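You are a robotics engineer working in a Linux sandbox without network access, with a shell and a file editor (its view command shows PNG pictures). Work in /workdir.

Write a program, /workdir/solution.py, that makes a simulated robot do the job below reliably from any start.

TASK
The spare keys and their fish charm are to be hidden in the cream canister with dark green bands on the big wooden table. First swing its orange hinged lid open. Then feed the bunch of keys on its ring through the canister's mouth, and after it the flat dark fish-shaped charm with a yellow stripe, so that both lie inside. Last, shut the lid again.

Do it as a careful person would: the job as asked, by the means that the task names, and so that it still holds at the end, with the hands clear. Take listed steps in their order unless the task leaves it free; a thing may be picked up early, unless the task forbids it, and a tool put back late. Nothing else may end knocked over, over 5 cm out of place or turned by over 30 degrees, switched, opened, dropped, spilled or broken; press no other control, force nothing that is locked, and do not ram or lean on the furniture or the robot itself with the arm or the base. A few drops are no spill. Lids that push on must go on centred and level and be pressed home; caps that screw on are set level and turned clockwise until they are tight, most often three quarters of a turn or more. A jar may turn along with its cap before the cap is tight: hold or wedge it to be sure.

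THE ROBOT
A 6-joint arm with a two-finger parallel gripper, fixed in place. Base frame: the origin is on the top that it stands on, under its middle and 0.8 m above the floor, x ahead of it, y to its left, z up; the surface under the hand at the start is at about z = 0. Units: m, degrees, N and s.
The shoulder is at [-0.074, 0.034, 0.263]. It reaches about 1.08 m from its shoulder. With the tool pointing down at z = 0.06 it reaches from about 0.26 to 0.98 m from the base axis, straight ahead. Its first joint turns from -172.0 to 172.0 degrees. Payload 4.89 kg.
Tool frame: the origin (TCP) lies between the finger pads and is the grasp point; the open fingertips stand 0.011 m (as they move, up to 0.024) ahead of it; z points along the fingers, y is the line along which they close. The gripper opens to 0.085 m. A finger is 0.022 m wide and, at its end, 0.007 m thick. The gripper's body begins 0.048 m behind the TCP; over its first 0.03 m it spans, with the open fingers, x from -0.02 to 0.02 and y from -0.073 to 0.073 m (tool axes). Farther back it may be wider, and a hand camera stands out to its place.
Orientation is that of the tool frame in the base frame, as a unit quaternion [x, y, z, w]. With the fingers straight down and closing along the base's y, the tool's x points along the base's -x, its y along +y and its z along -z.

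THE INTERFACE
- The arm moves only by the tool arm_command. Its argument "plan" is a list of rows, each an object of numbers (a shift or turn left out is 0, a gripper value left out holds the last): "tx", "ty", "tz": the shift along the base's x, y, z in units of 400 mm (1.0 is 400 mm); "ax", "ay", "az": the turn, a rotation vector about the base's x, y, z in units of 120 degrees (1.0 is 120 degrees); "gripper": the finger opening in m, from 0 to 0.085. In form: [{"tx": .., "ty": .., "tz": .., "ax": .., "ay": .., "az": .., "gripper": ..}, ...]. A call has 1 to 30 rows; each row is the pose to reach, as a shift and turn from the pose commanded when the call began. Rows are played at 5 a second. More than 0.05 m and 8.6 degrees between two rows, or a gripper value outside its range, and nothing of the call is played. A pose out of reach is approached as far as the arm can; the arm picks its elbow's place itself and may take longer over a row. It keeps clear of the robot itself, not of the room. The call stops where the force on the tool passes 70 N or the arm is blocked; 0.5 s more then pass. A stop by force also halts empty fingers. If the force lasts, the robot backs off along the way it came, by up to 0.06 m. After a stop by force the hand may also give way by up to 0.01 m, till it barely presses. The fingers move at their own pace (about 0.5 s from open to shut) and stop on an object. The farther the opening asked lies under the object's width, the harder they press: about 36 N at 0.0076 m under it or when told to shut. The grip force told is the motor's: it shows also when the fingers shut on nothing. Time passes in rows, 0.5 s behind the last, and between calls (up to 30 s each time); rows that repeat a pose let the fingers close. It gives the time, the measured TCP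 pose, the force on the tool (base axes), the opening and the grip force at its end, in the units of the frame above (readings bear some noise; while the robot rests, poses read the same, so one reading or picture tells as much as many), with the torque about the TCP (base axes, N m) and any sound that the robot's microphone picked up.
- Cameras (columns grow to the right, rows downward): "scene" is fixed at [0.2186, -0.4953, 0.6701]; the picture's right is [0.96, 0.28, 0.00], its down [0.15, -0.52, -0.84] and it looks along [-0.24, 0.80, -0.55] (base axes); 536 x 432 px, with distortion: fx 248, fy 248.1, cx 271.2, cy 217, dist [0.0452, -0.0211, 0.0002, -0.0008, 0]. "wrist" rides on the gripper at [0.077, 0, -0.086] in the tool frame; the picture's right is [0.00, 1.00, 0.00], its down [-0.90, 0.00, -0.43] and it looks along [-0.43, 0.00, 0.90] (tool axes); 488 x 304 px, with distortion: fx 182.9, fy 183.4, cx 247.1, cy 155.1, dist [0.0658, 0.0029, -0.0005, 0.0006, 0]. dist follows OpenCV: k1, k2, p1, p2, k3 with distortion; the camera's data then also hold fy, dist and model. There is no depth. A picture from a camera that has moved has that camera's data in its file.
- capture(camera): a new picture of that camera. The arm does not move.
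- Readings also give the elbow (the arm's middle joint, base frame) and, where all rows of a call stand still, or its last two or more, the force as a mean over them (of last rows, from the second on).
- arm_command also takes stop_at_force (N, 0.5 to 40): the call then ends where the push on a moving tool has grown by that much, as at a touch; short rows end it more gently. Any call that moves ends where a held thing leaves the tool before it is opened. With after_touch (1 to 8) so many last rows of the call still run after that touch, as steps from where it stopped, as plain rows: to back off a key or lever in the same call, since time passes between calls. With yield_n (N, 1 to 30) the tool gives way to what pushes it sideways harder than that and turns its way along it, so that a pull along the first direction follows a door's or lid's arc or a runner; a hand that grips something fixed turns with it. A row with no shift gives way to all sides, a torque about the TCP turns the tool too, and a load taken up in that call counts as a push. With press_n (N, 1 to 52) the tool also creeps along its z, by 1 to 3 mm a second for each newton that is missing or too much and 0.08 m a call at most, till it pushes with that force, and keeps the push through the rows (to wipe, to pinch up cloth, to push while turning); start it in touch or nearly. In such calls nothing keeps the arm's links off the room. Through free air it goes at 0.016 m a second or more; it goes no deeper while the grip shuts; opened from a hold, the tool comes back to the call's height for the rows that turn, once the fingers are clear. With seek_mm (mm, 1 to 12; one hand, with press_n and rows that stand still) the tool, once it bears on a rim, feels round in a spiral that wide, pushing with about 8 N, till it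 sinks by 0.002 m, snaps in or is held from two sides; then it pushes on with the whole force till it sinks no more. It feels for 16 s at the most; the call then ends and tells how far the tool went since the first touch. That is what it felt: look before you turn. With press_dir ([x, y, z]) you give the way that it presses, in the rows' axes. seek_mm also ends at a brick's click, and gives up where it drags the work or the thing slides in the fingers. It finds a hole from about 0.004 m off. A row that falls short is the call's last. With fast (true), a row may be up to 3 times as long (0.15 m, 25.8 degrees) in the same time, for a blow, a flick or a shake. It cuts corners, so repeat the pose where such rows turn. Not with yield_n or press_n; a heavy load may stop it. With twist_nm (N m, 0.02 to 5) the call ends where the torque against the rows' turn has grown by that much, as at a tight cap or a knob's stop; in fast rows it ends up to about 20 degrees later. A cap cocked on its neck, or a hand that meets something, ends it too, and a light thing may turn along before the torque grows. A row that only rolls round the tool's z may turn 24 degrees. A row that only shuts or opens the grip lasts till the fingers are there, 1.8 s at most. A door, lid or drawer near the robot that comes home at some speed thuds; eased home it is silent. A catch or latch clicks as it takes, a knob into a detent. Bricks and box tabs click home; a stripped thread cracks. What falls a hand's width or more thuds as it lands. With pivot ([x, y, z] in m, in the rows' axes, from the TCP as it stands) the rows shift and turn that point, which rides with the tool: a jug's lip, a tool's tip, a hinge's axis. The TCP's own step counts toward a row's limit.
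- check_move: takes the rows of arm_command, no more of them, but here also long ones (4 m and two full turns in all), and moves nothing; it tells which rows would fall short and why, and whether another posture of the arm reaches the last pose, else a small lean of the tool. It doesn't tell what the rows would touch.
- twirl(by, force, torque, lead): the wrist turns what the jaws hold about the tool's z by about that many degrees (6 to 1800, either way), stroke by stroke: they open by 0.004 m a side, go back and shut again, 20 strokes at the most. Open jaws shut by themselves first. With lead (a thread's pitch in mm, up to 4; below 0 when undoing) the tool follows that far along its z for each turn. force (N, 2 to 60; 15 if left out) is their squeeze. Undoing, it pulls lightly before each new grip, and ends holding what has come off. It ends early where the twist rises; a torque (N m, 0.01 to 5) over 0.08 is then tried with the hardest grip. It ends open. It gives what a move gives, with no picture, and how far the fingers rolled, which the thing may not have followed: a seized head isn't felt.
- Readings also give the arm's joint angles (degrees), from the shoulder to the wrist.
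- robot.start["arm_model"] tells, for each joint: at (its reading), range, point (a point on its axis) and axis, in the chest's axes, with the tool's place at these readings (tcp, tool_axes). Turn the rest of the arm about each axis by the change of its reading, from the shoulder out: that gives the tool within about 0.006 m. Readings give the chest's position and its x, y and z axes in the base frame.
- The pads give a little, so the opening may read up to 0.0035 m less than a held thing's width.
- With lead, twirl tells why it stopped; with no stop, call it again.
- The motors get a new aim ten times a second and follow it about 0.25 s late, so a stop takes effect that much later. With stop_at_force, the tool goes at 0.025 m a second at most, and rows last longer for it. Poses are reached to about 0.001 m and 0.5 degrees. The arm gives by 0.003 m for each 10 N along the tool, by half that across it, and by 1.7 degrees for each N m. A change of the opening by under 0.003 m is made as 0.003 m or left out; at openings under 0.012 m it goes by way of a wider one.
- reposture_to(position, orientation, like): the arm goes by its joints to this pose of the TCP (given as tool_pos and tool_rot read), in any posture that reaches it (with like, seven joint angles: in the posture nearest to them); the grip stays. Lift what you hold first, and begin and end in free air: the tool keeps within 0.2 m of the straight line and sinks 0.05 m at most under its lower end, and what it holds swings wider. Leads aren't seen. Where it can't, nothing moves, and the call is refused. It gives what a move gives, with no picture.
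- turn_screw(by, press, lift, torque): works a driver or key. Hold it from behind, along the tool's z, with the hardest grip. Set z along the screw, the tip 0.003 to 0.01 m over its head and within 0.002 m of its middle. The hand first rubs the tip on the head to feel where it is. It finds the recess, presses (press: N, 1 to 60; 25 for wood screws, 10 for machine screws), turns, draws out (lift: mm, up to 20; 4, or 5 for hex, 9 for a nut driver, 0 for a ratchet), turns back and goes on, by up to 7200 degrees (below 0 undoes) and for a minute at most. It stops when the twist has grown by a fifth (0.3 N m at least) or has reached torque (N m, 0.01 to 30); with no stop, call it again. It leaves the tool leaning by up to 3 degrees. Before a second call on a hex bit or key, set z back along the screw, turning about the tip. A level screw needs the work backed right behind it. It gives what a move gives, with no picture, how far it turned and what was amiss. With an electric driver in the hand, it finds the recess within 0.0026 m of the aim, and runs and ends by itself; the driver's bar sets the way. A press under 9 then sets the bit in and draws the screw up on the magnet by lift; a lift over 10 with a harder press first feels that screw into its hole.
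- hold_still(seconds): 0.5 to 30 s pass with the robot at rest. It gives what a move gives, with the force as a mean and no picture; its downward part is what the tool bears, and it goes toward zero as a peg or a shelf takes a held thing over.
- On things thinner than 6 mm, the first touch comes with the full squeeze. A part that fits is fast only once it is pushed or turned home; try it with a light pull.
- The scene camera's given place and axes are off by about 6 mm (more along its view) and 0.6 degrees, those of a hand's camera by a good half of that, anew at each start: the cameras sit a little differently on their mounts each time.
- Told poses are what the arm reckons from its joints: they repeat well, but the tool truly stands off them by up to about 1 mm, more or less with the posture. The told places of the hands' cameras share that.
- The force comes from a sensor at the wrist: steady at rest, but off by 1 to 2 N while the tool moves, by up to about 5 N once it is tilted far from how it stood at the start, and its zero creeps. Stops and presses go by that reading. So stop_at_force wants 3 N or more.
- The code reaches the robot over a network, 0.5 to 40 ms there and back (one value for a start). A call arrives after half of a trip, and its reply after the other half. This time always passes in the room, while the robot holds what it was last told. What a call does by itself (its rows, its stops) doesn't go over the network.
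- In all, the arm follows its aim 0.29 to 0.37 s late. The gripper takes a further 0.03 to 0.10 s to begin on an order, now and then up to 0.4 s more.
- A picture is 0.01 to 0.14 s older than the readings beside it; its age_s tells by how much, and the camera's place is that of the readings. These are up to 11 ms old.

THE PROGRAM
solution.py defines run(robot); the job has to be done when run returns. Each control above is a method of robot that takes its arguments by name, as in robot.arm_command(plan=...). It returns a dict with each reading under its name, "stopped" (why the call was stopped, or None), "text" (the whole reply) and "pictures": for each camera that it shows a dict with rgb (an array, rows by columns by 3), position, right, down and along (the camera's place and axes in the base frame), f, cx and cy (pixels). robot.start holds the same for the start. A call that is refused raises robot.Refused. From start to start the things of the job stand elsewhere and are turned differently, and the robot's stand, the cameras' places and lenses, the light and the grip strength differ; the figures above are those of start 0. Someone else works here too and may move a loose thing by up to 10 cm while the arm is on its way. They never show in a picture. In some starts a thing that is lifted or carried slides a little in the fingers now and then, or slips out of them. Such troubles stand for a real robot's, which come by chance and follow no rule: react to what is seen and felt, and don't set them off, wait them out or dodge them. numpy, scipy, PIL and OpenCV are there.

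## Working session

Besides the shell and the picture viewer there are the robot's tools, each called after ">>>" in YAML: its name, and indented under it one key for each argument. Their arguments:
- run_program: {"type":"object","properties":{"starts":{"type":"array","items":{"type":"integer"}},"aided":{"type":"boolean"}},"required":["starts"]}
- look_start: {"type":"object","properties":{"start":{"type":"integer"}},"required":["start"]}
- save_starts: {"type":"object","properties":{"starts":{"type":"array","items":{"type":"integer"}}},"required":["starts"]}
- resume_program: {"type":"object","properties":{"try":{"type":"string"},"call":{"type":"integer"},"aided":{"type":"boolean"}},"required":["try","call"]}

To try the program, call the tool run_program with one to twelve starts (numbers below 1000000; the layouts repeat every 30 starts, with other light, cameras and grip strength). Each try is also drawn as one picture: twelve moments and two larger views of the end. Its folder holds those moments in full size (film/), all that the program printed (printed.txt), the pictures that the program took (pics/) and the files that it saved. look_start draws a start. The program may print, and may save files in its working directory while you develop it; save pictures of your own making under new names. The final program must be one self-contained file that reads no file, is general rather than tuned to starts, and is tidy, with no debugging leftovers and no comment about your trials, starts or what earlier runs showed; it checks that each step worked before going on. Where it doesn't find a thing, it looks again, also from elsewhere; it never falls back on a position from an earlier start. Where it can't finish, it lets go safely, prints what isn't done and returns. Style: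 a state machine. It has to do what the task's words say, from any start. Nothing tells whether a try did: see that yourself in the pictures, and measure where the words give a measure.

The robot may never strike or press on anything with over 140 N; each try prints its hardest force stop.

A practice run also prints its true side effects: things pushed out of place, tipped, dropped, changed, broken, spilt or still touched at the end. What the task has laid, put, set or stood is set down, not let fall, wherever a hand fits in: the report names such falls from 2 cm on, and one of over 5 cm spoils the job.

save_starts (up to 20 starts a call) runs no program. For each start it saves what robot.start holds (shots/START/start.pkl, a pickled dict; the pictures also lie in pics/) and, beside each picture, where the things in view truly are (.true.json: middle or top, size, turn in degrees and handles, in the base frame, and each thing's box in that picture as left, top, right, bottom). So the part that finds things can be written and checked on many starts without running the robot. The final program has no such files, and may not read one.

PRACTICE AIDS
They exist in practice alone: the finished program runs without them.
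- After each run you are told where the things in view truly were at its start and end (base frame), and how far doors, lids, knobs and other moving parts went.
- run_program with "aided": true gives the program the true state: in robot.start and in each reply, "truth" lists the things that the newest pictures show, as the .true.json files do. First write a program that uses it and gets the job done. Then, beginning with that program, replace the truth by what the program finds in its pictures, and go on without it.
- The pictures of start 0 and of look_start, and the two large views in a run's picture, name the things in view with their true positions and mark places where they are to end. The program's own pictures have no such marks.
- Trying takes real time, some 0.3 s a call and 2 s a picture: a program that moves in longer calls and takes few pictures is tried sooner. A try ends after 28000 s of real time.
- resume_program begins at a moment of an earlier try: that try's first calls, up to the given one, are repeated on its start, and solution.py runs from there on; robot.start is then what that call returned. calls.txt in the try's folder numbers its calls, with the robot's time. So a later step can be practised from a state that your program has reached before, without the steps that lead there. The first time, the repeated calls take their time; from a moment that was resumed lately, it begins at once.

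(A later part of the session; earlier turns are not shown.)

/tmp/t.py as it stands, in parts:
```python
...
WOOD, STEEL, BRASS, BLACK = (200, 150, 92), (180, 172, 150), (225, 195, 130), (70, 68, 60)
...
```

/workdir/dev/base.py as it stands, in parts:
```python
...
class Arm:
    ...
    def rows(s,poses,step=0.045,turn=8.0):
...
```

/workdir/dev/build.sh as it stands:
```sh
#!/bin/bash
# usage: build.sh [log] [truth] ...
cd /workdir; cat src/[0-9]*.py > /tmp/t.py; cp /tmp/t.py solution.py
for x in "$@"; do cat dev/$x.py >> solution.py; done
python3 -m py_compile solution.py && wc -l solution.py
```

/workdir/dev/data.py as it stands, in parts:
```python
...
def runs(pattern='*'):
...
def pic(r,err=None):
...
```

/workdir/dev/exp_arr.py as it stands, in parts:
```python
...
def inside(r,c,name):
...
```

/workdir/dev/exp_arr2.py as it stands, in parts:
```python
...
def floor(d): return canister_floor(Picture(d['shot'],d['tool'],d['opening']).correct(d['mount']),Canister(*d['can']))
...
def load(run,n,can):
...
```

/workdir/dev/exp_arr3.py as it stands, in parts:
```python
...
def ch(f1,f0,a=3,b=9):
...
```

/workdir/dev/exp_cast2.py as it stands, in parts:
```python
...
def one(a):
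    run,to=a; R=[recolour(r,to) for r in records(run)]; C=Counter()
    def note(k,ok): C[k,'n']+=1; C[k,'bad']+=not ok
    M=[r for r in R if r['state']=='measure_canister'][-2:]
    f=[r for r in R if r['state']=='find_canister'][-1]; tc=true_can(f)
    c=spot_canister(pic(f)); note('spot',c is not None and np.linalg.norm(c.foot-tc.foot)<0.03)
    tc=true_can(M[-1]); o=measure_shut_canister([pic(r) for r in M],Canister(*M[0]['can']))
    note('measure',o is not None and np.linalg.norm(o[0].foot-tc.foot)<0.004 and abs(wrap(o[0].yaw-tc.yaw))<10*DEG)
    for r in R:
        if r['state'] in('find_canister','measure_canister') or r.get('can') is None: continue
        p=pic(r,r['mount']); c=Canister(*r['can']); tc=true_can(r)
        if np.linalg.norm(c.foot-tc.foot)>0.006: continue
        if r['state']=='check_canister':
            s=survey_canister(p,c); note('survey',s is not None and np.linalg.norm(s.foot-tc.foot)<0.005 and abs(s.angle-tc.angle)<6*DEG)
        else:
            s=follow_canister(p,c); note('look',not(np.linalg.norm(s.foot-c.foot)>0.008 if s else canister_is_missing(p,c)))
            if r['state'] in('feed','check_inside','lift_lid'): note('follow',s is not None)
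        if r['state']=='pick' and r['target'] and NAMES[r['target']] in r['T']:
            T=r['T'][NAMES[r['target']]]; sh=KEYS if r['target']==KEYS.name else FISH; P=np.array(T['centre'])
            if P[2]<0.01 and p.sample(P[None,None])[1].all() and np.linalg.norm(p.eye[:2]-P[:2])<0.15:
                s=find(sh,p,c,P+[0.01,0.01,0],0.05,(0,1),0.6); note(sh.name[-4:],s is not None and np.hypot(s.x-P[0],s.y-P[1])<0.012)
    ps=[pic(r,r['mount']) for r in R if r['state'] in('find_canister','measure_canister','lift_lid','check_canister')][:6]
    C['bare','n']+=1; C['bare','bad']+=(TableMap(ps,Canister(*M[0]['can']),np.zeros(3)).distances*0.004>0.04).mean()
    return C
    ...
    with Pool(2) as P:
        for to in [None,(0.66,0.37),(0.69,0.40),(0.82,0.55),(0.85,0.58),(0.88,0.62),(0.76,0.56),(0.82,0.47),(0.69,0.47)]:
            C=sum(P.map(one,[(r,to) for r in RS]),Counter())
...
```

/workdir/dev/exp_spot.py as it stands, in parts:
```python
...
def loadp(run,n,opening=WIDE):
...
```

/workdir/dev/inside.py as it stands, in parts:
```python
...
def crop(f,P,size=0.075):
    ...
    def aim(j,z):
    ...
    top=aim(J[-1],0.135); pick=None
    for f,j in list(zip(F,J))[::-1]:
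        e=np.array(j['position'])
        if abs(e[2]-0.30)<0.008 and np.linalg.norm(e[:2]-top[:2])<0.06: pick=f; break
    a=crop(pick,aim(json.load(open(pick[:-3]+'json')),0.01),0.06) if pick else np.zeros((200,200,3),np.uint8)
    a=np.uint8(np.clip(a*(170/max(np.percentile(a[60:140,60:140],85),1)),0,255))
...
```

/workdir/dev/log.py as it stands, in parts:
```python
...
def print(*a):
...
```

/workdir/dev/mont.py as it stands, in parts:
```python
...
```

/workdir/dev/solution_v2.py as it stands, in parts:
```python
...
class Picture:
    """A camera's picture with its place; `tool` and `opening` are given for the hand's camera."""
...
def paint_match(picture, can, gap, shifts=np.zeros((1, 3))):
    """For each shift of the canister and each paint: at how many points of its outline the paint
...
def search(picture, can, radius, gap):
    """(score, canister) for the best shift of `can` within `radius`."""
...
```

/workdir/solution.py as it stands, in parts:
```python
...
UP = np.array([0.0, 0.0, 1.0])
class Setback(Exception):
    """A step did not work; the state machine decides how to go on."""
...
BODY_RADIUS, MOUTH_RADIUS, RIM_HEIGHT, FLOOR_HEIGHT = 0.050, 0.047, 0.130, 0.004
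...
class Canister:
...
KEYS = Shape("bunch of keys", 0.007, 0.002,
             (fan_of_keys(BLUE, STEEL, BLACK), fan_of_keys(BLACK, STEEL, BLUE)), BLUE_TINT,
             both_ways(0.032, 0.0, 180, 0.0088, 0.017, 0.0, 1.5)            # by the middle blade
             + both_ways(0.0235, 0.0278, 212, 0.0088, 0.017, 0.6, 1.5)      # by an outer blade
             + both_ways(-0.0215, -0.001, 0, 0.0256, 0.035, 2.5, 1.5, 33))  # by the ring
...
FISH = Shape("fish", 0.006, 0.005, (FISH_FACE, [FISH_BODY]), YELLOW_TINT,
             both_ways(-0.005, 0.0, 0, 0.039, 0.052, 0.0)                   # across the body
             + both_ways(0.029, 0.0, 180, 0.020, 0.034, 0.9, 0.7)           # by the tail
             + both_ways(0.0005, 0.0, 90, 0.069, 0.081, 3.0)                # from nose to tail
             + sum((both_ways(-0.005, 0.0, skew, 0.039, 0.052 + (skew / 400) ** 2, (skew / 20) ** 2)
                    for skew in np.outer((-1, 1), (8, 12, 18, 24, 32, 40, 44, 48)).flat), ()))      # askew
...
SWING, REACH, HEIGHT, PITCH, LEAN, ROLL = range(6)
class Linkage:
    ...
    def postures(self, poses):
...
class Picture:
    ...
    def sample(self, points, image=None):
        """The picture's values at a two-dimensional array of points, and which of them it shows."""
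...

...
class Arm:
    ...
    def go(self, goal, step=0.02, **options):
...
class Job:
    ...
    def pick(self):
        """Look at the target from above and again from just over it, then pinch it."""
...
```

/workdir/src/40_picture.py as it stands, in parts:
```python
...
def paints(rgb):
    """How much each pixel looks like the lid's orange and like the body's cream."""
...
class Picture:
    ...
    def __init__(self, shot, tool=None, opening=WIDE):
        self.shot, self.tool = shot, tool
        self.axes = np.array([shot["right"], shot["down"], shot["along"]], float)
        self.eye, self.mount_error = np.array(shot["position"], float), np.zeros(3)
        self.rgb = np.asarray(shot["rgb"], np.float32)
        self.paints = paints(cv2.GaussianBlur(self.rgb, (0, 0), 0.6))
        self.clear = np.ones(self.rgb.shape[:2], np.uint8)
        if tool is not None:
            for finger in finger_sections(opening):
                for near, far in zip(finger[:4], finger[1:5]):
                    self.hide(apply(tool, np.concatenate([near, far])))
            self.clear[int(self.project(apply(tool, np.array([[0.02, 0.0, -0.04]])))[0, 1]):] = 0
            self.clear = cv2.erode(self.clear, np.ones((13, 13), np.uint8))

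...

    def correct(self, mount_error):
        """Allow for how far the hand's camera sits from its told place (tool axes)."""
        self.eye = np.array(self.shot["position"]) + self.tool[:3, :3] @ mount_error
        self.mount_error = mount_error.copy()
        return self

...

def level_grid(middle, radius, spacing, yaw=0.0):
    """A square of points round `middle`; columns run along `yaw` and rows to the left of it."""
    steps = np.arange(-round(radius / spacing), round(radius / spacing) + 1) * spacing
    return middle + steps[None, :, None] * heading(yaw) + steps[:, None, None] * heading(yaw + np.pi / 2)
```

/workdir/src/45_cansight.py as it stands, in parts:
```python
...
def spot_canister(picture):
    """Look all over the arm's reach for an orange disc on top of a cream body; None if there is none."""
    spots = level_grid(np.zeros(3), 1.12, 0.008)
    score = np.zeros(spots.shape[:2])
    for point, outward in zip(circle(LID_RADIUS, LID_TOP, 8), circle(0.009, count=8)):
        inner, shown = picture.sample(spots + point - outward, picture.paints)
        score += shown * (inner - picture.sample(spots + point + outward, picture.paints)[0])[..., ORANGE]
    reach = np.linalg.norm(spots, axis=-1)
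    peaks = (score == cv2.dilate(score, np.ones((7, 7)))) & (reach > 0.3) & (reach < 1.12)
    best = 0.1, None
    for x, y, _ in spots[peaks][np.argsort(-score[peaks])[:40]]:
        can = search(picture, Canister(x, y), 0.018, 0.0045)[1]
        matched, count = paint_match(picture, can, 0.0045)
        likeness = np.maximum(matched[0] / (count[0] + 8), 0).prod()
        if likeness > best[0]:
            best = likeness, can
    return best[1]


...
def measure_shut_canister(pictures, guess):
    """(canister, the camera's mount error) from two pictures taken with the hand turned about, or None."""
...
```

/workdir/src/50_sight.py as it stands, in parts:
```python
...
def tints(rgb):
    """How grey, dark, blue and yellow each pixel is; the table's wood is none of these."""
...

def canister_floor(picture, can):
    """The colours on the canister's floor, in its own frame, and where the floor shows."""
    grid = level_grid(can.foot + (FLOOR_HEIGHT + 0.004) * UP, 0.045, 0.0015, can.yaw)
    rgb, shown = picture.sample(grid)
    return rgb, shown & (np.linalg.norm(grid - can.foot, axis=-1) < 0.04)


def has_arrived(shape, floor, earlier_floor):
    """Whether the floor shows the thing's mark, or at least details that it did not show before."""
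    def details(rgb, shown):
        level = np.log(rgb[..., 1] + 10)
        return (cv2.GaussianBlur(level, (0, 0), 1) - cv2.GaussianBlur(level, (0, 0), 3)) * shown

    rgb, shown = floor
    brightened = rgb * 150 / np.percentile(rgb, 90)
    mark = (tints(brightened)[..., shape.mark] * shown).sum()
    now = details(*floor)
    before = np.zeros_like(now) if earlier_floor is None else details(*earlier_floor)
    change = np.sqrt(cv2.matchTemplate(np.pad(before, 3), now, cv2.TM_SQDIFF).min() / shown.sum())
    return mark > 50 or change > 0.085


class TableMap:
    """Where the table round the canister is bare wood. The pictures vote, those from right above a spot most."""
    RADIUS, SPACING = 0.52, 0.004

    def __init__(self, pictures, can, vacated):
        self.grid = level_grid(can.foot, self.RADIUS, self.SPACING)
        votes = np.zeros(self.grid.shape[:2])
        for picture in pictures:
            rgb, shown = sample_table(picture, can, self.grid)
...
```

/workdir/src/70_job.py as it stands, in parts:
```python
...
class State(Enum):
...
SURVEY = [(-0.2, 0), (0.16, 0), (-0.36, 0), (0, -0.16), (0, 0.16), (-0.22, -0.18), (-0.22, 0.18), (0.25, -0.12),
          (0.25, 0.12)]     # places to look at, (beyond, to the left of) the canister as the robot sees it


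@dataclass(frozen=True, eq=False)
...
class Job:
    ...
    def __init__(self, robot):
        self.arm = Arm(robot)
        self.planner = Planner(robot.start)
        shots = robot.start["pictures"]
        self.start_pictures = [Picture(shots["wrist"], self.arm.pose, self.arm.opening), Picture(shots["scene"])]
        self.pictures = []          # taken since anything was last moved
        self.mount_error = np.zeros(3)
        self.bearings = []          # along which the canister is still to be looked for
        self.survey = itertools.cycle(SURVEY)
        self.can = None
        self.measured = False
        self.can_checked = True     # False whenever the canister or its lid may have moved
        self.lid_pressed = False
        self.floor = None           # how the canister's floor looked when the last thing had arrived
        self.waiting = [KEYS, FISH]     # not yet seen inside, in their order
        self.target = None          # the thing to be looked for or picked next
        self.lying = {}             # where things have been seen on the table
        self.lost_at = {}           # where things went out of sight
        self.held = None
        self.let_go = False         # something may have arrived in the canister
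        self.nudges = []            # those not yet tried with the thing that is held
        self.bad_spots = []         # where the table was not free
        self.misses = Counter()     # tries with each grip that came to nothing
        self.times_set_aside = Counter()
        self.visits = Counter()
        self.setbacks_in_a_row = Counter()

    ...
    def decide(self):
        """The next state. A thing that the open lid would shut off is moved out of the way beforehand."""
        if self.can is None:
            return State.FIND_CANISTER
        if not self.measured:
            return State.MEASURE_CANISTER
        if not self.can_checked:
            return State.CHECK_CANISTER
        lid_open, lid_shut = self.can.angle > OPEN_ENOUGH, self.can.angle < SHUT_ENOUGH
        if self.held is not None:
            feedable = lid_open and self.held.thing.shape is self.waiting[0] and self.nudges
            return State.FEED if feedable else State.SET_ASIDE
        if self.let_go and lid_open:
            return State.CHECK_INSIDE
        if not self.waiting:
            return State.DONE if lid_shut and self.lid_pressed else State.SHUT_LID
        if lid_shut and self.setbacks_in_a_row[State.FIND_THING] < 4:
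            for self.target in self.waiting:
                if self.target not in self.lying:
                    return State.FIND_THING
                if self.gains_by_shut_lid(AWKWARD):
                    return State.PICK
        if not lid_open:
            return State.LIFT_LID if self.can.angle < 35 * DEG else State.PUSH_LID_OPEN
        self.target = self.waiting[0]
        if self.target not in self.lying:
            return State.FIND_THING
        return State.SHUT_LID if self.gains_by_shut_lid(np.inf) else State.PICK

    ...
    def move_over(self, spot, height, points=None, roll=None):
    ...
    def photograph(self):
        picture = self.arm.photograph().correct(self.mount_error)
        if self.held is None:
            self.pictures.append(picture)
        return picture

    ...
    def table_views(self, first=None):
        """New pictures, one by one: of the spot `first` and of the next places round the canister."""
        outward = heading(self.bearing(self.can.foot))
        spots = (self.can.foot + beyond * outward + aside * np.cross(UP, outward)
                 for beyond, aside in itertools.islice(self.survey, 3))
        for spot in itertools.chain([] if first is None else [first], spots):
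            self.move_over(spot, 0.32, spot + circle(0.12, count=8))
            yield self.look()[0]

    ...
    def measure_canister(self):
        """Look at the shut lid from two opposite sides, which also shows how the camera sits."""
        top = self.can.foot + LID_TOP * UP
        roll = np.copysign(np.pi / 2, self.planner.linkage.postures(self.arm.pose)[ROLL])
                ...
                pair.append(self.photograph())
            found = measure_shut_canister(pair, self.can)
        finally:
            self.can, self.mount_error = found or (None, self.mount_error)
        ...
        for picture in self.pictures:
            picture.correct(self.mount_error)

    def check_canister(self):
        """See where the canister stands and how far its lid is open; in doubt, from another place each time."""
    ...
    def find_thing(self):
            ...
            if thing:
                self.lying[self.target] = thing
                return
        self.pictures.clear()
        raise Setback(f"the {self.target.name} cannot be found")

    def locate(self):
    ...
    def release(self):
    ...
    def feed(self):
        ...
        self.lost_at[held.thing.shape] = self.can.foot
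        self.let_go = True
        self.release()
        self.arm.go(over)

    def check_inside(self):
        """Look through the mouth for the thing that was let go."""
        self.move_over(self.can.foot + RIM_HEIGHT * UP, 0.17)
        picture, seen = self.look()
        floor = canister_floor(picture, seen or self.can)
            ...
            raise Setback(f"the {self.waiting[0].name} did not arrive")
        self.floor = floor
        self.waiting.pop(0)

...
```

```bash
cd /workdir; cp -r src dev/src_v2; python3 - <<'E'
def sub(f,a,b):
    s=open(f).read(); assert s.count(a)==1,(f,a,s.count(a)); open(f,'w').write(s.replace(a,b))
P='src/40_picture.py'
sub(P,'''        self.rgb = np.asarray(shot["rgb"], np.float32)
        self.paints = paints(cv2.GaussianBlur(self.rgb, (0, 0), 0.6))
''','''        self.balance(np.ones(3))
''')
sub(P,'''    def correct(self, mount_error):''','''    def balance(self, gains):
        """Allow for the colour cast of the light and the camera by gains for red, green and blue."""
        self.rgb = np.float32(self.shot["rgb"] * gains)
        self.paints = paints(cv2.GaussianBlur(self.rgb, (0, 0), 0.6))
        return self

    def correct(self, mount_error):''')
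sub(P,'''def level_grid(''','''def wood_gains(pictures):
    """The gains that give the well-lit wood in these pictures the table's own colour."""
    rgb = np.concatenate([picture.shot["rgb"][picture.clear > 0] for picture in pictures]) + 1.0
    cast = np.log(rgb / WOOD)
    cast -= cast.mean(1, keepdims=True)
    wood = (np.abs(cast) < (0.24, 0.12, 0.24)).all(1) & (rgb[:, 0] > 145) & (rgb[:, 0] < 250)
    return np.exp(-np.median(cast[wood], 0)) if wood.mean() > 0.03 else np.ones(3)


def level_grid(''')
E
dev/build.sh; cat > /tmp/e.py <<'E'
import sys; sys.path.insert(0,'/workdir/dev')
from exp_spot import *
CAST=pickle.load(open('/workdir/dev/cast.pkl','rb')); rows={}
def chroma(g): return np.array([0.75*g[0]/g[1],0.46*g[0]/g[2]])
for run in sorted(os.listdir('/workdir/runs')):
    if int(run[:3])<21: continue
    st=int(run.split('start')[1]); N=[int(f[-13:-10]) for f in sorted(glob.glob(f'/workdir/runs/{run}/pics/*wrist.png'))]
    Z=[json.load(open(f'/workdir/runs/{run}/pics/{n:03d}_wrist.json'))['position'][2] for n in N]
    k=next((i for i in range(2,len(N)-1) if Z[i]<0.33 and Z[i+1]<0.33 and Z[i-1]>0.42),None)
    if k is None: continue
    pair=[loadp(run,N[k]),loadp(run,N[k+1])]
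    rest=[loadp(run,n) for n,z in zip(N[k+2:],Z[k+2:]) if 0.1<z<0.24][:8]
    if not rest: continue
    rows[st]=np.r_[chroma(wood_gains(pair)),chroma(wood_gains([loadp(run,N[k-1])])),chroma(wood_gains(rest)),CAST[st][:2]]
K=sorted(rows,key=lambda k:rows[k][1]); A=np.array([rows[k] for k in K]); print(len(K))
for k in K[:6]+K[-8:]: print(k,rows[k])
print(np.percentile(A,[0,5,25,50,75,95,100],axis=0))
for j in (3,5,7): print(j,np.percentile(A[:,j]/A[:,1],[0,5,50,95,100]),np.corrcoef(A[:,j],A[:,1])[0,1])
E
time python3 /tmp/e.py
```

```text
1681 solution.pyTraceback (most recent call last):
  File "/tmp/e.py", line 14, in <module>
    rows[st]=np.r_[chroma(wood_gains(pair)),chroma(wood_gains([loadp(run,N[k-1])])),chroma(wood_gains(rest)),CAST[st][:2]]
                                                                                                             ~~~~^^^^
KeyError: 62

real	0m12.905s
user	0m11.689s
sys	0m1.031s
```

```bash
cd /workdir; sed -i 's/    if not rest: continue/    if not rest or st not in CAST: continue/' /tmp/e.py; time python3 /tmp/e.py
```

```text
115
89 [0.7039 0.4099 0.7079 0.4229 0.7137 0.4412 0.7089 0.4286]
333 [0.72   0.4238 0.7332 0.4522 0.7413 0.4779 0.7389 0.4757]
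205 [0.7202 0.4241 0.7401 0.4681 0.7234 0.4345 0.7228 0.4286]
83 [0.7206 0.4302 0.7263 0.4436 0.7251 0.4384 0.7204 0.4301]
324 [0.7318 0.4317 0.7421 0.4528 0.7442 0.4617 0.7462 0.4628]
10 [0.724  0.4322 0.7362 0.4541 0.7331 0.4555 0.7351 0.4479]
92 [0.7793 0.4987 0.7897 0.5209 0.7857 0.5151 0.7817 0.5126]
61 [0.7757 0.5027 0.7816 0.5135 0.7861 0.5271 0.7839 0.5167]
323 [0.7849 0.5029 0.7904 0.5115 0.7863 0.5048 0.7797 0.4839]
86 [0.7915 0.5039 0.7986 0.5171 0.7966 0.5165 0.7989 0.5143]
46 [0.7814 0.5082 0.7941 0.5228 0.7902 0.5282 0.7828 0.525 ]
327 [0.8001 0.5105 0.8064 0.5217 0.7998 0.5118 0.7972 0.5084]
320 [0.8023 0.522  0.8155 0.5522 0.8135 0.5501 0.801  0.5144]
337 [0.8494 0.5534 0.8418 0.5468 0.8622 0.5898 0.8564 0.5735]
[[0.7039 0.4099 0.7079 0.4229 0.7137 0.4345 0.7089 0.4286]
 [0.725  0.4323 0.7324 0.4501 0.7291 0.4458 0.7278 0.4462]
 [0.7355 0.4491 0.7471 0.4712 0.7443 0.4633 0.7431 0.4608]
 [0.7502 0.463  0.7568 0.4831 0.7549 0.4774 0.7532 0.4731]
 [0.7614 0.4785 0.7708 0.495  0.7682 0.4957 0.7633 0.4887]
 [0.7869 0.5028 0.7984 0.5233 0.794  0.5201 0.7926 0.5151]
 [0.8494 0.5534 0.8418 0.5522 0.8622 0.5898 0.8564 0.5735]]
3 [0.9736 0.9946 1.0437 1.0864 1.1037] 0.8386270611836386
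5 [0.9647 0.9874 1.0348 1.0874 1.1276] 0.8304153564253764
7 [0.9553 0.9895 1.0207 1.0904 1.1224] 0.7833442422264847
real	1m1.851s
user	0m56.591s
sys	0m4.006s
```

```bash
cd /workdir; python3 - <<'E'
def sub(f,a,b):
    s=open(f).read(); assert s.count(a)==1,(f,a,s.count(a)); open(f,'w').write(s.replace(a,b))
S='src/50_sight.py'; s=open(S).read()
a=s.index('def canister_floor'); b=s.index('class TableMap')
open(S,'w').write(s[:a]+'''def canister_floor(picture, can):
    """The colours on the canister's floor, in its own frame, and where the floor shows through the mouth."""
    level = FLOOR_HEIGHT + 0.004
    grid = level_grid(can.foot + level * UP, 0.045, 0.0005, can.yaw)
    at_mouth = grid + (picture.eye - grid) * (RIM_HEIGHT - level) / (picture.eye[2] - level)
    rgb, shown = picture.sample(grid)
    return rgb, shown & (np.linalg.norm((np.array([grid, at_mouth]) - can.foot)[..., :2], axis=-1).max(0) < 0.04)


def has_arrived(shape, floor, earlier_floor):
    """Whether the floor shows the thing's mark, or details that it did not show before from the same place."""
    def details(rgb, shown):
        level = np.log(rgb[..., 1] + 10)
        return (cv2.GaussianBlur(level, (0, 0), 3) - cv2.GaussianBlur(level, (0, 0), 9)) * shown

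    rgb, shown = floor
    if shown.mean() < 0.1:
        return False
    brightened = rgb * 150 / np.percentile(rgb, 90)
    if tints(brightened)[shown, shape.mark].mean() > 0.022:
        return True
    now = details(*floor)
    before, least = (np.zeros_like(now), 0.085) if earlier_floor is None else (details(*earlier_floor), 0.05)
    return cv2.matchTemplate(np.pad(before, 9), now, cv2.TM_SQDIFF).min() / shown.sum() > least ** 2


'''+s[b:])
sub('src/45_cansight.py','''    spots = level_grid(np.zeros(3), 1.12, 0.008)
''','''    picture.balance(wood_gains([picture]))
    spots = level_grid(np.zeros(3), 1.12, 0.008)
''')
J='src/70_job.py'
sub(J,'''        self.mount_error = np.zeros(3)
''','''        self.mount_error = np.zeros(3)
        self.gains = np.ones(3)     # against the colour cast
''')
sub(J,'''        self.floor = None           # how the canister's floor looked when the last thing had arrived
''','''        self.floor = None           # how the canister's floor looked when the last thing had arrived
        self.floor_roll = None      # the roll of the hand for that look
''')
sub(J,'''        self.let_go = False         # something may have arrived in the canister
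''','''        self.let_go = False         # something may have arrived in the canister
        self.fed = None             # the thing let go inside the mouth and not seen since
''')
sub(J,'''        picture = self.arm.photograph().correct(self.mount_error)
''','''        picture = self.arm.photograph().correct(self.mount_error).balance(self.gains)
''')
sub(J,'''which also shows how the camera sits."""''','''which also shows how the camera sits and sees colours."""''')
sub(J,'''            found = measure_shut_canister(pair, self.can)
''','''            self.gains = wood_gains(pair)
            found = measure_shut_canister([picture.balance(self.gains) for picture in pair], self.can)
''')
sub(J,'''            picture.correct(self.mount_error)

    def check_canister''','''            picture.correct(self.mount_error).balance(self.gains)

    def check_canister''')
sub(J,'''                self.lying[self.target] = thing
                return
        self.pictures.clear()
        raise Setback(f"the {self.target.name} cannot be found")
''','''                self.lying[self.target], self.fed = thing, None
                return
        self.pictures.clear()
        if self.fed is not self.target or self.setbacks_in_a_row[State.FIND_THING] < SEARCH_ROUNDS - 1:
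            raise Setback(f"the {self.target.name} cannot be found")
        print(f"The {self.target.name} was let go inside the canister and is nowhere on the table: it counts as inside.")
        self.waiting.pop(0)
''')
sub(J,'''          (0.25, 0.12)]     # places to look at, (beyond, to the left of) the canister as the robot sees it
''','''          (0.25, 0.12)]     # places to look at, (beyond, to the left of) the canister as the robot sees it
SEARCH_ROUNDS = 3           # so many searches go through all these places
''')
sub(J,'''itertools.islice(self.survey, 3))''','''itertools.islice(self.survey, len(SURVEY) // SEARCH_ROUNDS))''')
sub(J,'''self.setbacks_in_a_row[State.FIND_THING] < 4:''','''self.setbacks_in_a_row[State.FIND_THING] <= SEARCH_ROUNDS:''')
sub(J,'''        self.let_go = True
        self.release()''','''        self.let_go, self.fed = True, held.thing.shape
        self.release()''')
sub(J,'''        """Look through the mouth for the thing that was let go."""
        self.move_over(self.can.foot + RIM_HEIGHT * UP, 0.17)
''','''        """Look through the mouth for the thing that was let go, with the hand as it stood for the last one."""
        self.move_over(self.can.foot + RIM_HEIGHT * UP, 0.17, roll=self.floor_roll)
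''')
sub(J,'''        self.floor = floor
''','''        self.floor, self.floor_roll = floor, self.planner.linkage.postures(self.arm.pose)[ROLL]
''')
E
dev/build.sh; awk 'length>120' solution.py
cat > dev/exp_arr4.py <<'E'
import sys; sys.path.insert(0,'/workdir/dev')
from exp_arr2 import *
from exp_arr3 import ch
C=Counter(); V={}
for run in sorted({d['run'] for d in D}):
    last=None
    for d in [d for d in D if d['run']==run]:
        fl=floor(d); off=np.linalg.norm(np.array(d['shot']['position'][:2])-d['can'][:2])
        if d['state']=='check_inside' and off>0.02: print('oblique',run,d['n'],round(off,3),fl[1].mean().round(2))
        if not d['keys']: k,r,v='empty',has_arrived(KEYS,fl,None),ch(fl,None)
        elif not d['fish'] and last is None: k,r,v='keys',has_arrived(KEYS,fl,None),ch(fl,None); last=fl
        elif d['fish'] and last is not None: k,r,v='fish',has_arrived(FISH,fl,last),ch(fl,last)
        else: continue
        C[k,bool(r)]+=1; V.setdefault(k,[]).append(v)
print(C); print({k:np.percentile(v,[0,2,50,98,100]) for k,v in V.items()})
c=Canister(0.494,0.477,np.radians(8-90),np.radians(107))
F={n:load('039_start344',n,c)[0] for n in (64,92,95,115,134,152,170,358)}
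print(has_arrived(FISH,F[92],F[64]),[bool(has_arrived(FISH,F[n],F[115])) for n in (95,134,152,170,358)])
E
python3 dev/exp_arr4.py
```

```text
1694 solution.py
        print(f"The {self.target.name} was let go inside the canister and is nowhere on the table: it counts as inside.")
oblique 020_start27 52 0.05 0.58
oblique 021_start16 87 0.05 0.56
oblique 021_start27 53 0.051 0.57
oblique 022_start16 85 0.049 0.57
oblique 022_start27 96 0.051 0.57
oblique 023_start46 86 0.05 0.56
oblique 029_start82 74 0.051 0.55
oblique 034_start202 104 0.05 0.57
oblique 037_start322 72 0.05 0.58
oblique 037_start65 73 0.048 0.59
oblique 037_start65 97 0.049 0.58
Counter({('empty', False): 119, ('keys', True): 97, ('fish', True): 95})
{'empty': array([0.0164, 0.0175, 0.0212, 0.026 , 0.031 ]), 'keys': array([0.1157, 0.1237, 0.1459, 0.1622, 0.1669]), 'fish': array([0.0877, 0.1109, 0.1471, 0.2406, 0.2585])}
True [False, False, False, False, False]
```

```bash
cd /workdir; python3 - <<'E'
def sub(f,a,b):
    s=open(f).read(); assert s.count(a)==1,(f,a,s.count(a)); open(f,'w').write(s.replace(a,b))
sub('src/70_job.py','''was let go inside the canister and is nowhere on the table: it counts as inside.")''','''was let go in the canister and is nowhere on the table: it counts as inside.")''')
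f='dev/exp_cast2.py'
sub(f,"o=measure_shut_canister([pic(r) for r in M],","G=wood_gains([pic(r) for r in M]); o=measure_shut_canister([pic(r).balance(G) for r in M],")
sub(f,"p=pic(r,r['mount']); c=","p=pic(r,r['mount']).balance(G); c=")
sub(f,"ps=[pic(r,r['mount']) for","ps=[pic(r,r['mount']).balance(G) for")
sub(f,"[None,(0.66,0.37),(0.69,0.40),(0.82,0.55),(0.85,0.58),(0.88,0.62),(0.76,0.56),(0.82,0.47),(0.69,0.47)]","[None,(0.66,0.37),(0.69,0.40),(0.85,0.58),(0.88,0.62),(0.76,0.56),(0.82,0.47),(0.69,0.47)]")
E
dev/build.sh; awk 'length>120' solution.py; time python3 dev/exp_cast2.py 2
```

```text
1694 solution.py
None spot 0/18 measure 0/18 survey 3/50 look 0/329 follow 4/133 keys 0/61 fish 0/52 bare 2.73/18
(0.66, 0.37) spot 0/18 measure 0/18 survey 3/50 look 0/329 follow 3/133 keys 0/61 fish 0/52 bare 2.67/18
(0.69, 0.4) spot 0/18 measure 0/18 survey 3/50 look 0/329 follow 4/133 keys 0/61 fish 0/52 bare 2.7/18
(0.85, 0.58) spot 0/18 measure 0/18 survey 3/50 look 0/329 follow 3/133 keys 0/61 fish 0/52 bare 2.72/18
(0.88, 0.62) spot 0/18 measure 0/18 survey 3/50 look 0/329 follow 3/133 keys 0/61 fish 0/52 bare 2.71/18
(0.76, 0.56) spot 0/18 measure 0/18 survey 3/50 look 0/329 follow 4/133 keys 0/61 fish 0/52 bare 2.71/18
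(0.82, 0.47) spot 0/18 measure 0/18 survey 3/50 look 0/329 follow 4/133 keys 0/61 fish 0/52 bare 2.73/18
(0.69, 0.47) spot 0/18 measure 0/18 survey 3/50 look 0/329 follow 4/133 keys 0/61 fish 0/52 bare 2.71/18
real	7m16.639s
user	12m56.178s
sys	0m46.308s
```

```bash
cd /workdir; cat > dev/exp_cast3.py <<'E'
import sys; sys.path.insert(0,'/workdir/dev')
import exp_cast2
from exp_cast2 import *
def recolour(r,to):
    red,blur,noise=to; w=CAST[int(r['run'].split('start')[1])]; x=r['shot']['rgb']*np.float32(red/w[2] if red else 1)
    if blur: x=cv2.GaussianBlur(x,(0,0),blur)
    if noise: x=x+np.random.default_rng(r['n']).normal(size=x.shape)*noise
    r=dict(r); r['shot']=dict(r['shot'],rgb=np.uint8(np.clip(x+0.5,0,255))); return r
exp_cast2.recolour=recolour
if __name__=='__main__':
    RS=[r for p in('029*','031*','032*','037*') for r in runs(p)][::int(sys.argv[1])]
    with Pool(2) as P:
        for to in [(135,0,0),(155,0,0),(235,0,0),(250,0,0),(0,0.9,0),(0,0,6)]:
            C=sum(P.map(one,[(r,to) for r in RS]),Counter())
            print(to,' '.join('%s %.3g/%d'%(k,C[k,'bad'],C[k,'n']) for k in('spot','measure','survey','look','follow','keys','fish','bare')),flush=True)
E
time python3 dev/exp_cast3.py 2
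```

```text
(135, 0, 0) spot 0/18 measure 0/18 survey 3/50 look 0/329 follow 4/133 keys 0/61 fish 0/52 bare 2.76/18
(155, 0, 0) spot 0/18 measure 0/18 survey 3/50 look 0/329 follow 3/133 keys 0/61 fish 0/52 bare 2.74/18
(235, 0, 0) spot 0/18 measure 0/18 survey 5/50 look 0/329 follow 3/133 keys 0/61 fish 0/52 bare 2.56/18
(250, 0, 0) spot 0/18 measure 0/18 survey 4/50 look 0/329 follow 3/133 keys 0/61 fish 0/52 bare 2.17/18
(0, 0.9, 0) spot 0/18 measure 0/18 survey 3/50 look 0/329 follow 4/133 keys 0/61 fish 0/52 bare 2.84/18
(0, 0, 6) spot 0/18 measure 0/18 survey 4/50 look 0/329 follow 3/133 keys 0/61 fish 0/52 bare 2.58/18
real	4m52.450s
user	8m38.027s
sys	0m19.394s
```

```bash
cd /workdir; cat > dev/exp_spot2.py <<'E'
import sys,os; sys.path.insert(0,'/workdir/dev')
os.environ['OMP_NUM_THREADS']='1'; os.environ['OPENBLAS_NUM_THREADS']='1'
from exp_spot import *
from multiprocessing import Pool
import importlib.util
sp=importlib.util.spec_from_file_location('v2','/workdir/dev/solution_v2.py'); v2=importlib.util.module_from_spec(sp); sys.modules['v2']=v2; sp.loader.exec_module(v2)
cv2.setNumThreads(1)
def judge(p,true):
    out=[]
    for f in (v2.spot_canister,spot_canister):
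        c=f(p); out.append('none' if c is None else 'ok' if np.hypot(c.x-true[0],c.y-true[1])<0.11 else 'false')
    c=search(p,Canister(*true[:2]),0.018,0.0045)[1]; m,k=paint_match(p,c,0.0045)
    return (*out,float(np.maximum(m[0]/(k[0]+8),0).prod()))
def one(run):
    N=[int(f[-13:-10]) for f in sorted(glob.glob(f'/workdir/runs/{run}/pics/*wrist.png'))]
    E=[json.load(open(f'/workdir/runs/{run}/pics/{n:03d}_wrist.json'))['position'] for n in N]
    k=next((i for i in range(2,len(N)-1) if E[i][2]<0.33 and E[i+1][2]<0.33 and E[i-1][2]>0.42),None)
    if k is None: return []
    true=E[k]; out=[]
    j=json.load(open(f'/workdir/runs/{run}/pics/000_scene.json')); j['rgb']=cv2.imread(f'/workdir/runs/{run}/pics/000_scene.png')[:,:,::-1]
    out.append((run,'scene',*judge(Picture(j),true)))
    for i in range(k): out.append((run,'start' if i==0 else 'last' if i==k-1 else 'sweep',*judge(loadp(run,N[i]),true)))
    return out
if __name__=='__main__':
    RS=list({r.split('start')[1]:r for r in sorted(os.listdir('/workdir/runs')) if int(r[:3])>=21}.values())
    with Pool(2) as P: R=sum(P.map(one,RS),[])
    for k,v in sorted(Counter(r[1:4] for r in R).items()): print(k,v)
    print([(r[0],round(r[4],2)) for r in sorted([r for r in R if r[1]=='last'],key=lambda r:r[4])[:10]])
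    print([r for r in R if r[1] in('last','sweep') and r[2]!=r[3]])
E
time python3 dev/exp_spot2.py
```

```text
('last', 'ok', 'ok') 115
('scene', 'none', 'none') 28
('scene', 'none', 'ok') 2
('scene', 'ok', 'none') 3
('scene', 'ok', 'ok') 82
('start', 'none', 'false') 1
('start', 'none', 'none') 27
('start', 'ok', 'none') 1
('start', 'ok', 'ok') 86
('sweep', 'none', 'none') 8
('sweep', 'none', 'ok') 3
[('023_start37', 0.0), ('031_start56', 0.0), ('025_start86', 0.0), ('026_start67', 0.0), ('022_start21', 0.0), ('029_start81', 0.0), ('035_start321', 0.0), ('035_start323', 0.0), ('034_start203', 0.0), ('039_start337', 0.01)]
[('039_start337', 'sweep', 'none', 'ok', 0.0023290176172029923), ('039_start337', 'sweep', 'none', 'ok', 0.0), ('039_start337', 'sweep', 'none', 'ok', 0.004973739264017096)]
real	1m20.962s
user	2m36.274s
sys	0m2.396s
```

```bash
cd /workdir; cat > dev/blind.py <<'E'

# ================= DEV: the fish is never seen to arrive
_arr = has_arrived
def has_arrived(shape, floor, earlier):
    r = _arr(shape, floor, earlier); print("has_arrived", shape.name, r)
    return r and shape is not FISH
E
dev/build.sh log blind
```

```text
1775 solution.py
```

>>> run_program:
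  starts: [344,337,46]
  aided: true

```text
start 344: the program ran to its end; ended at 375 s after 130 calls; force stops 0; side effects: none; picture: runs/041_start344/film.png
truly, at the start (base frame, m): tea canister lid middle [0.494, 0.477, 0.134], turned to -0.0 degrees (shut 0.0, open 110.0); bunch of keys middle [0.326, 0.284, 0.003], turned 136.0 degrees; tea canister middle [0.494, 0.478, 0.065], turned 9.0 degrees; fish magnet middle [0.702, 0.632, 0.003], turned -135.0 degrees
truly, at the end (base frame, m): tea canister lid middle [0.494, 0.476, 0.134], turned to -0.0 degrees (shut 0.0, open 110.0); cork middle [0.389, 0.431, 0.015], turned -135.0 degrees; walnut middle [0.348, 0.561, 0.016], turned 168.0 degrees; walnut middle [0.318, 0.53, 0.016], turned -142.0 degrees; walnut middle [0.317, 0.593, 0.016], turned 35.0 degrees; shelled walnut middle [0.406, 0.697, 0.006], turned -135.0 degrees; walnut middle [0.287, 0.563, 0.015], turned 58.0 degrees; shelled walnut middle [0.406, 0.748, 0.006], turned -135.0 degrees; steel catch bowl middle [0.537, 0.834, 0.023], turned 149.0 degrees; pomegranate middle [0.177, 0.43, 0.034], turned -66.0 degrees; pomegranate middle [0.115, 0.495, 0.034], turned 81.0 degrees
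truly, parts that move: tea canister lid turns from 0 (shut) to 110 (open) degrees: -0 at the start, -0 to 107.3 on the way, -0 at the end
has_arrived bunch of keys True
has_arrived fish True
CHECK_INSIDE: the fish did not arrive
FIND_THING: the fish cannot be found
FIND_THING: the fish cannot be found
The fish was let go in the canister and is nowhere on the table: it counts as inside.

start 337: the program ran to its end; ended at 337 s after 117 calls; force stops 0; side effects: none; picture: runs/041_start337/film.png
truly, at the start (base frame, m): tea canister lid middle [0.06, 0.549, 0.134], turned to -0.0 degrees (shut 0.0, open 110.0); bunch of keys middle [0.097, 0.754, 0.003], turned -107.0 degrees; tea canister middle [0.059, 0.549, 0.065], turned 80.0 degrees; fish magnet middle [0.0, 0.893, 0.003], turned -90.0 degrees; pomegranate middle [-0.319, 0.381, 0.034], turned 126.0 degrees; walnut cracker lever middle [-0.698, 0.47, 0.213], turned to 98.0 degrees (shut 0.0, open 100.0); pomegranate middle [-0.229, 0.38, 0.034], turned -21.0 degrees; pomegranate middle [-0.317, 0.293, 0.034], turned 47.0 degrees; pomegranate middle [-0.229, 0.293, 0.035], turned 50.0 degrees; walnut middle [-0.245, 0.551, 0.015], turned 103.0 degrees; brass mortar middle [-0.44, 0.61, 0.031], turned -90.0 degrees; walnut middle [-0.245, 0.594, 0.016], turned 80.0 degrees; walnut middle [-0.2, 0.55, 0.016], turned -97.0 degrees
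truly, at the end (base frame, m): tea canister lid middle [0.061, 0.549, 0.134], turned to -0.0 degrees (shut 0.0, open 110.0); tea canister middle [0.06, 0.549, 0.065], turned 79.0 degrees; walnut middle [-0.2, 0.55, 0.016], turned -97.0 degrees; walnut middle [-0.2, 0.593, 0.016], turned -147.0 degrees; walnut middle [-0.245, 0.551, 0.015], turned 103.0 degrees; walnut middle [-0.245, 0.594, 0.016], turned 80.0 degrees; pomegranate middle [-0.229, 0.38, 0.034], turned -21.0 degrees; shelled walnut middle [-0.22, 0.73, 0.006], turned -90.0 degrees; shelled walnut middle [-0.22, 0.766, 0.006], turned -90.0 degrees; shelled walnut middle [-0.256, 0.73, 0.006], turned -90.0 degrees; pomegranate middle [-0.229, 0.293, 0.035], turned 50.0 degrees; pomegranate middle [-0.319, 0.381, 0.034], turned 126.0 degrees; shelled walnut middle [-0.292, 0.766, 0.006], turned -90.0 degrees
truly, parts that move: tea canister lid turns from 0 (shut) to 110 (open) degrees: -0 at the start, -0 to 105.5 on the way, -0 at the end; walnut cracker lever turns from 0 (shut) to 100 (open) degrees: 98 at the start, 98 to 98 on the way, 98 at the end
has_arrived bunch of keys True
has_arrived fish True
CHECK_INSIDE: the fish did not arrive
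FIND_THING: no place to look from
FIND_THING: the fish cannot be found
The fish was let go in the canister and is nowhere on the table: it counts as inside.

start 46: the program ran to its end; ended at 383 s after 132 calls; force stops 0; side effects: none; picture: runs/041_start46/film.png
truly, at the start (base frame, m): tea canister lid middle [0.118, 0.878, 0.134], turned to -0.0 degrees (shut 0.0, open 110.0); bunch of keys middle [0.108, 0.682, 0.003], turned 74.0 degrees; tea canister middle [0.117, 0.879, 0.065], turned 63.0 degrees; fish magnet middle [0.05, 0.993, 0.003], turned -90.0 degrees
truly, at the end (base frame, m): tea canister lid middle [0.043, 0.864, 0.134], turned to -0.0 degrees (shut 0.0, open 110.0); tea canister middle [0.042, 0.865, 0.065], turned 63.0 degrees; shelled walnut middle [-0.17, 0.866, 0.006], turned -90.0 degrees; shelled walnut middle [-0.17, 0.83, 0.006], turned -90.0 degrees; shelled walnut middle [-0.206, 0.866, 0.006], turned -90.0 degrees; shelled walnut middle [-0.206, 0.83, 0.006], turned -90.0 degrees; walnut middle [-0.15, 0.693, 0.016], turned -147.0 degrees; shelled walnut middle [-0.242, 0.866, 0.006], turned -90.0 degrees; steel catch bowl middle [-0.21, 1.02, 0.023], turned -166.0 degrees; shelled walnut middle [-0.242, 0.83, 0.006], turned -90.0 degrees; cork middle [-0.03, 0.63, 0.015], turned -90.0 degrees; walnut middle [-0.195, 0.694, 0.016], turned 80.0 degrees; walnut middle [-0.15, 0.65, 0.016], turned -97.0 degrees; walnut middle [-0.195, 0.651, 0.015], turned 103.0 degrees; ripe tomato middle [-0.15, 1.153, 0.023], turned -106.0 degrees; ripe tomato middle [-0.218, 1.153, 0.024], turned -131.0 degrees
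truly, parts that move: tea canister lid turns from 0 (shut) to 110 (open) degrees: -0 at the start, -0 to 107 on the way, -0 at the end
MOVED call 9 t 28 pick tea canister [0.117, 0.879] 63.0 -> [0.042, 0.866] 63.0 tool [0.17 0.83 0.22] [0.09 0.9  0.19]
PICK: the hand met something on its way
CHECK_CANISTER: the canister has to be looked at in its new place
has_arrived bunch of keys True
has_arrived fish True
CHECK_INSIDE: the fish did not arrive
FIND_THING: the fish cannot be found
FIND_THING: the fish cannot be found
The fish was let go in the canister and is nowhere on the table: it counts as inside.
```

```bash
cd /workdir; dev/build.sh; cp solution.py dev/solution_v3.py; md5sum solution.py; python3 - <<'E'
s=open('dev/inside.py').read()
s=s.replace("for f,j in list(zip(F,J))[::-1]:","for f,j in list(zip(F,J))[-4::-1]:").replace("if abs(e[2]-0.30)<0.008 and np.linalg.norm(e[:2]-top[:2])<0.06: pick=f; break","if min(abs(e[2]-0.30),abs(e[2]-0.26))<0.008 and np.linalg.norm(e[:2]-top[:2])<0.11: pick=f; break")
s=s.replace("a=crop(pick,aim(json.load(open(pick[:-3]+'json')),0.01),0.06)","a=crop(pick,(aim(j,0.01)+top*[1,1,0]+[0,0,0.01])/2 if np.linalg.norm(e[:2]-top[:2])>0.02 else aim(j,0.01),0.07)")
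open('dev/inside.py','w').write(s)
E
python3 dev/inside.py 039_start34[1236] 041
```

```text
1694 solution.py
13a2f0564bacfc530a311216572fc6a6  solution.py
```

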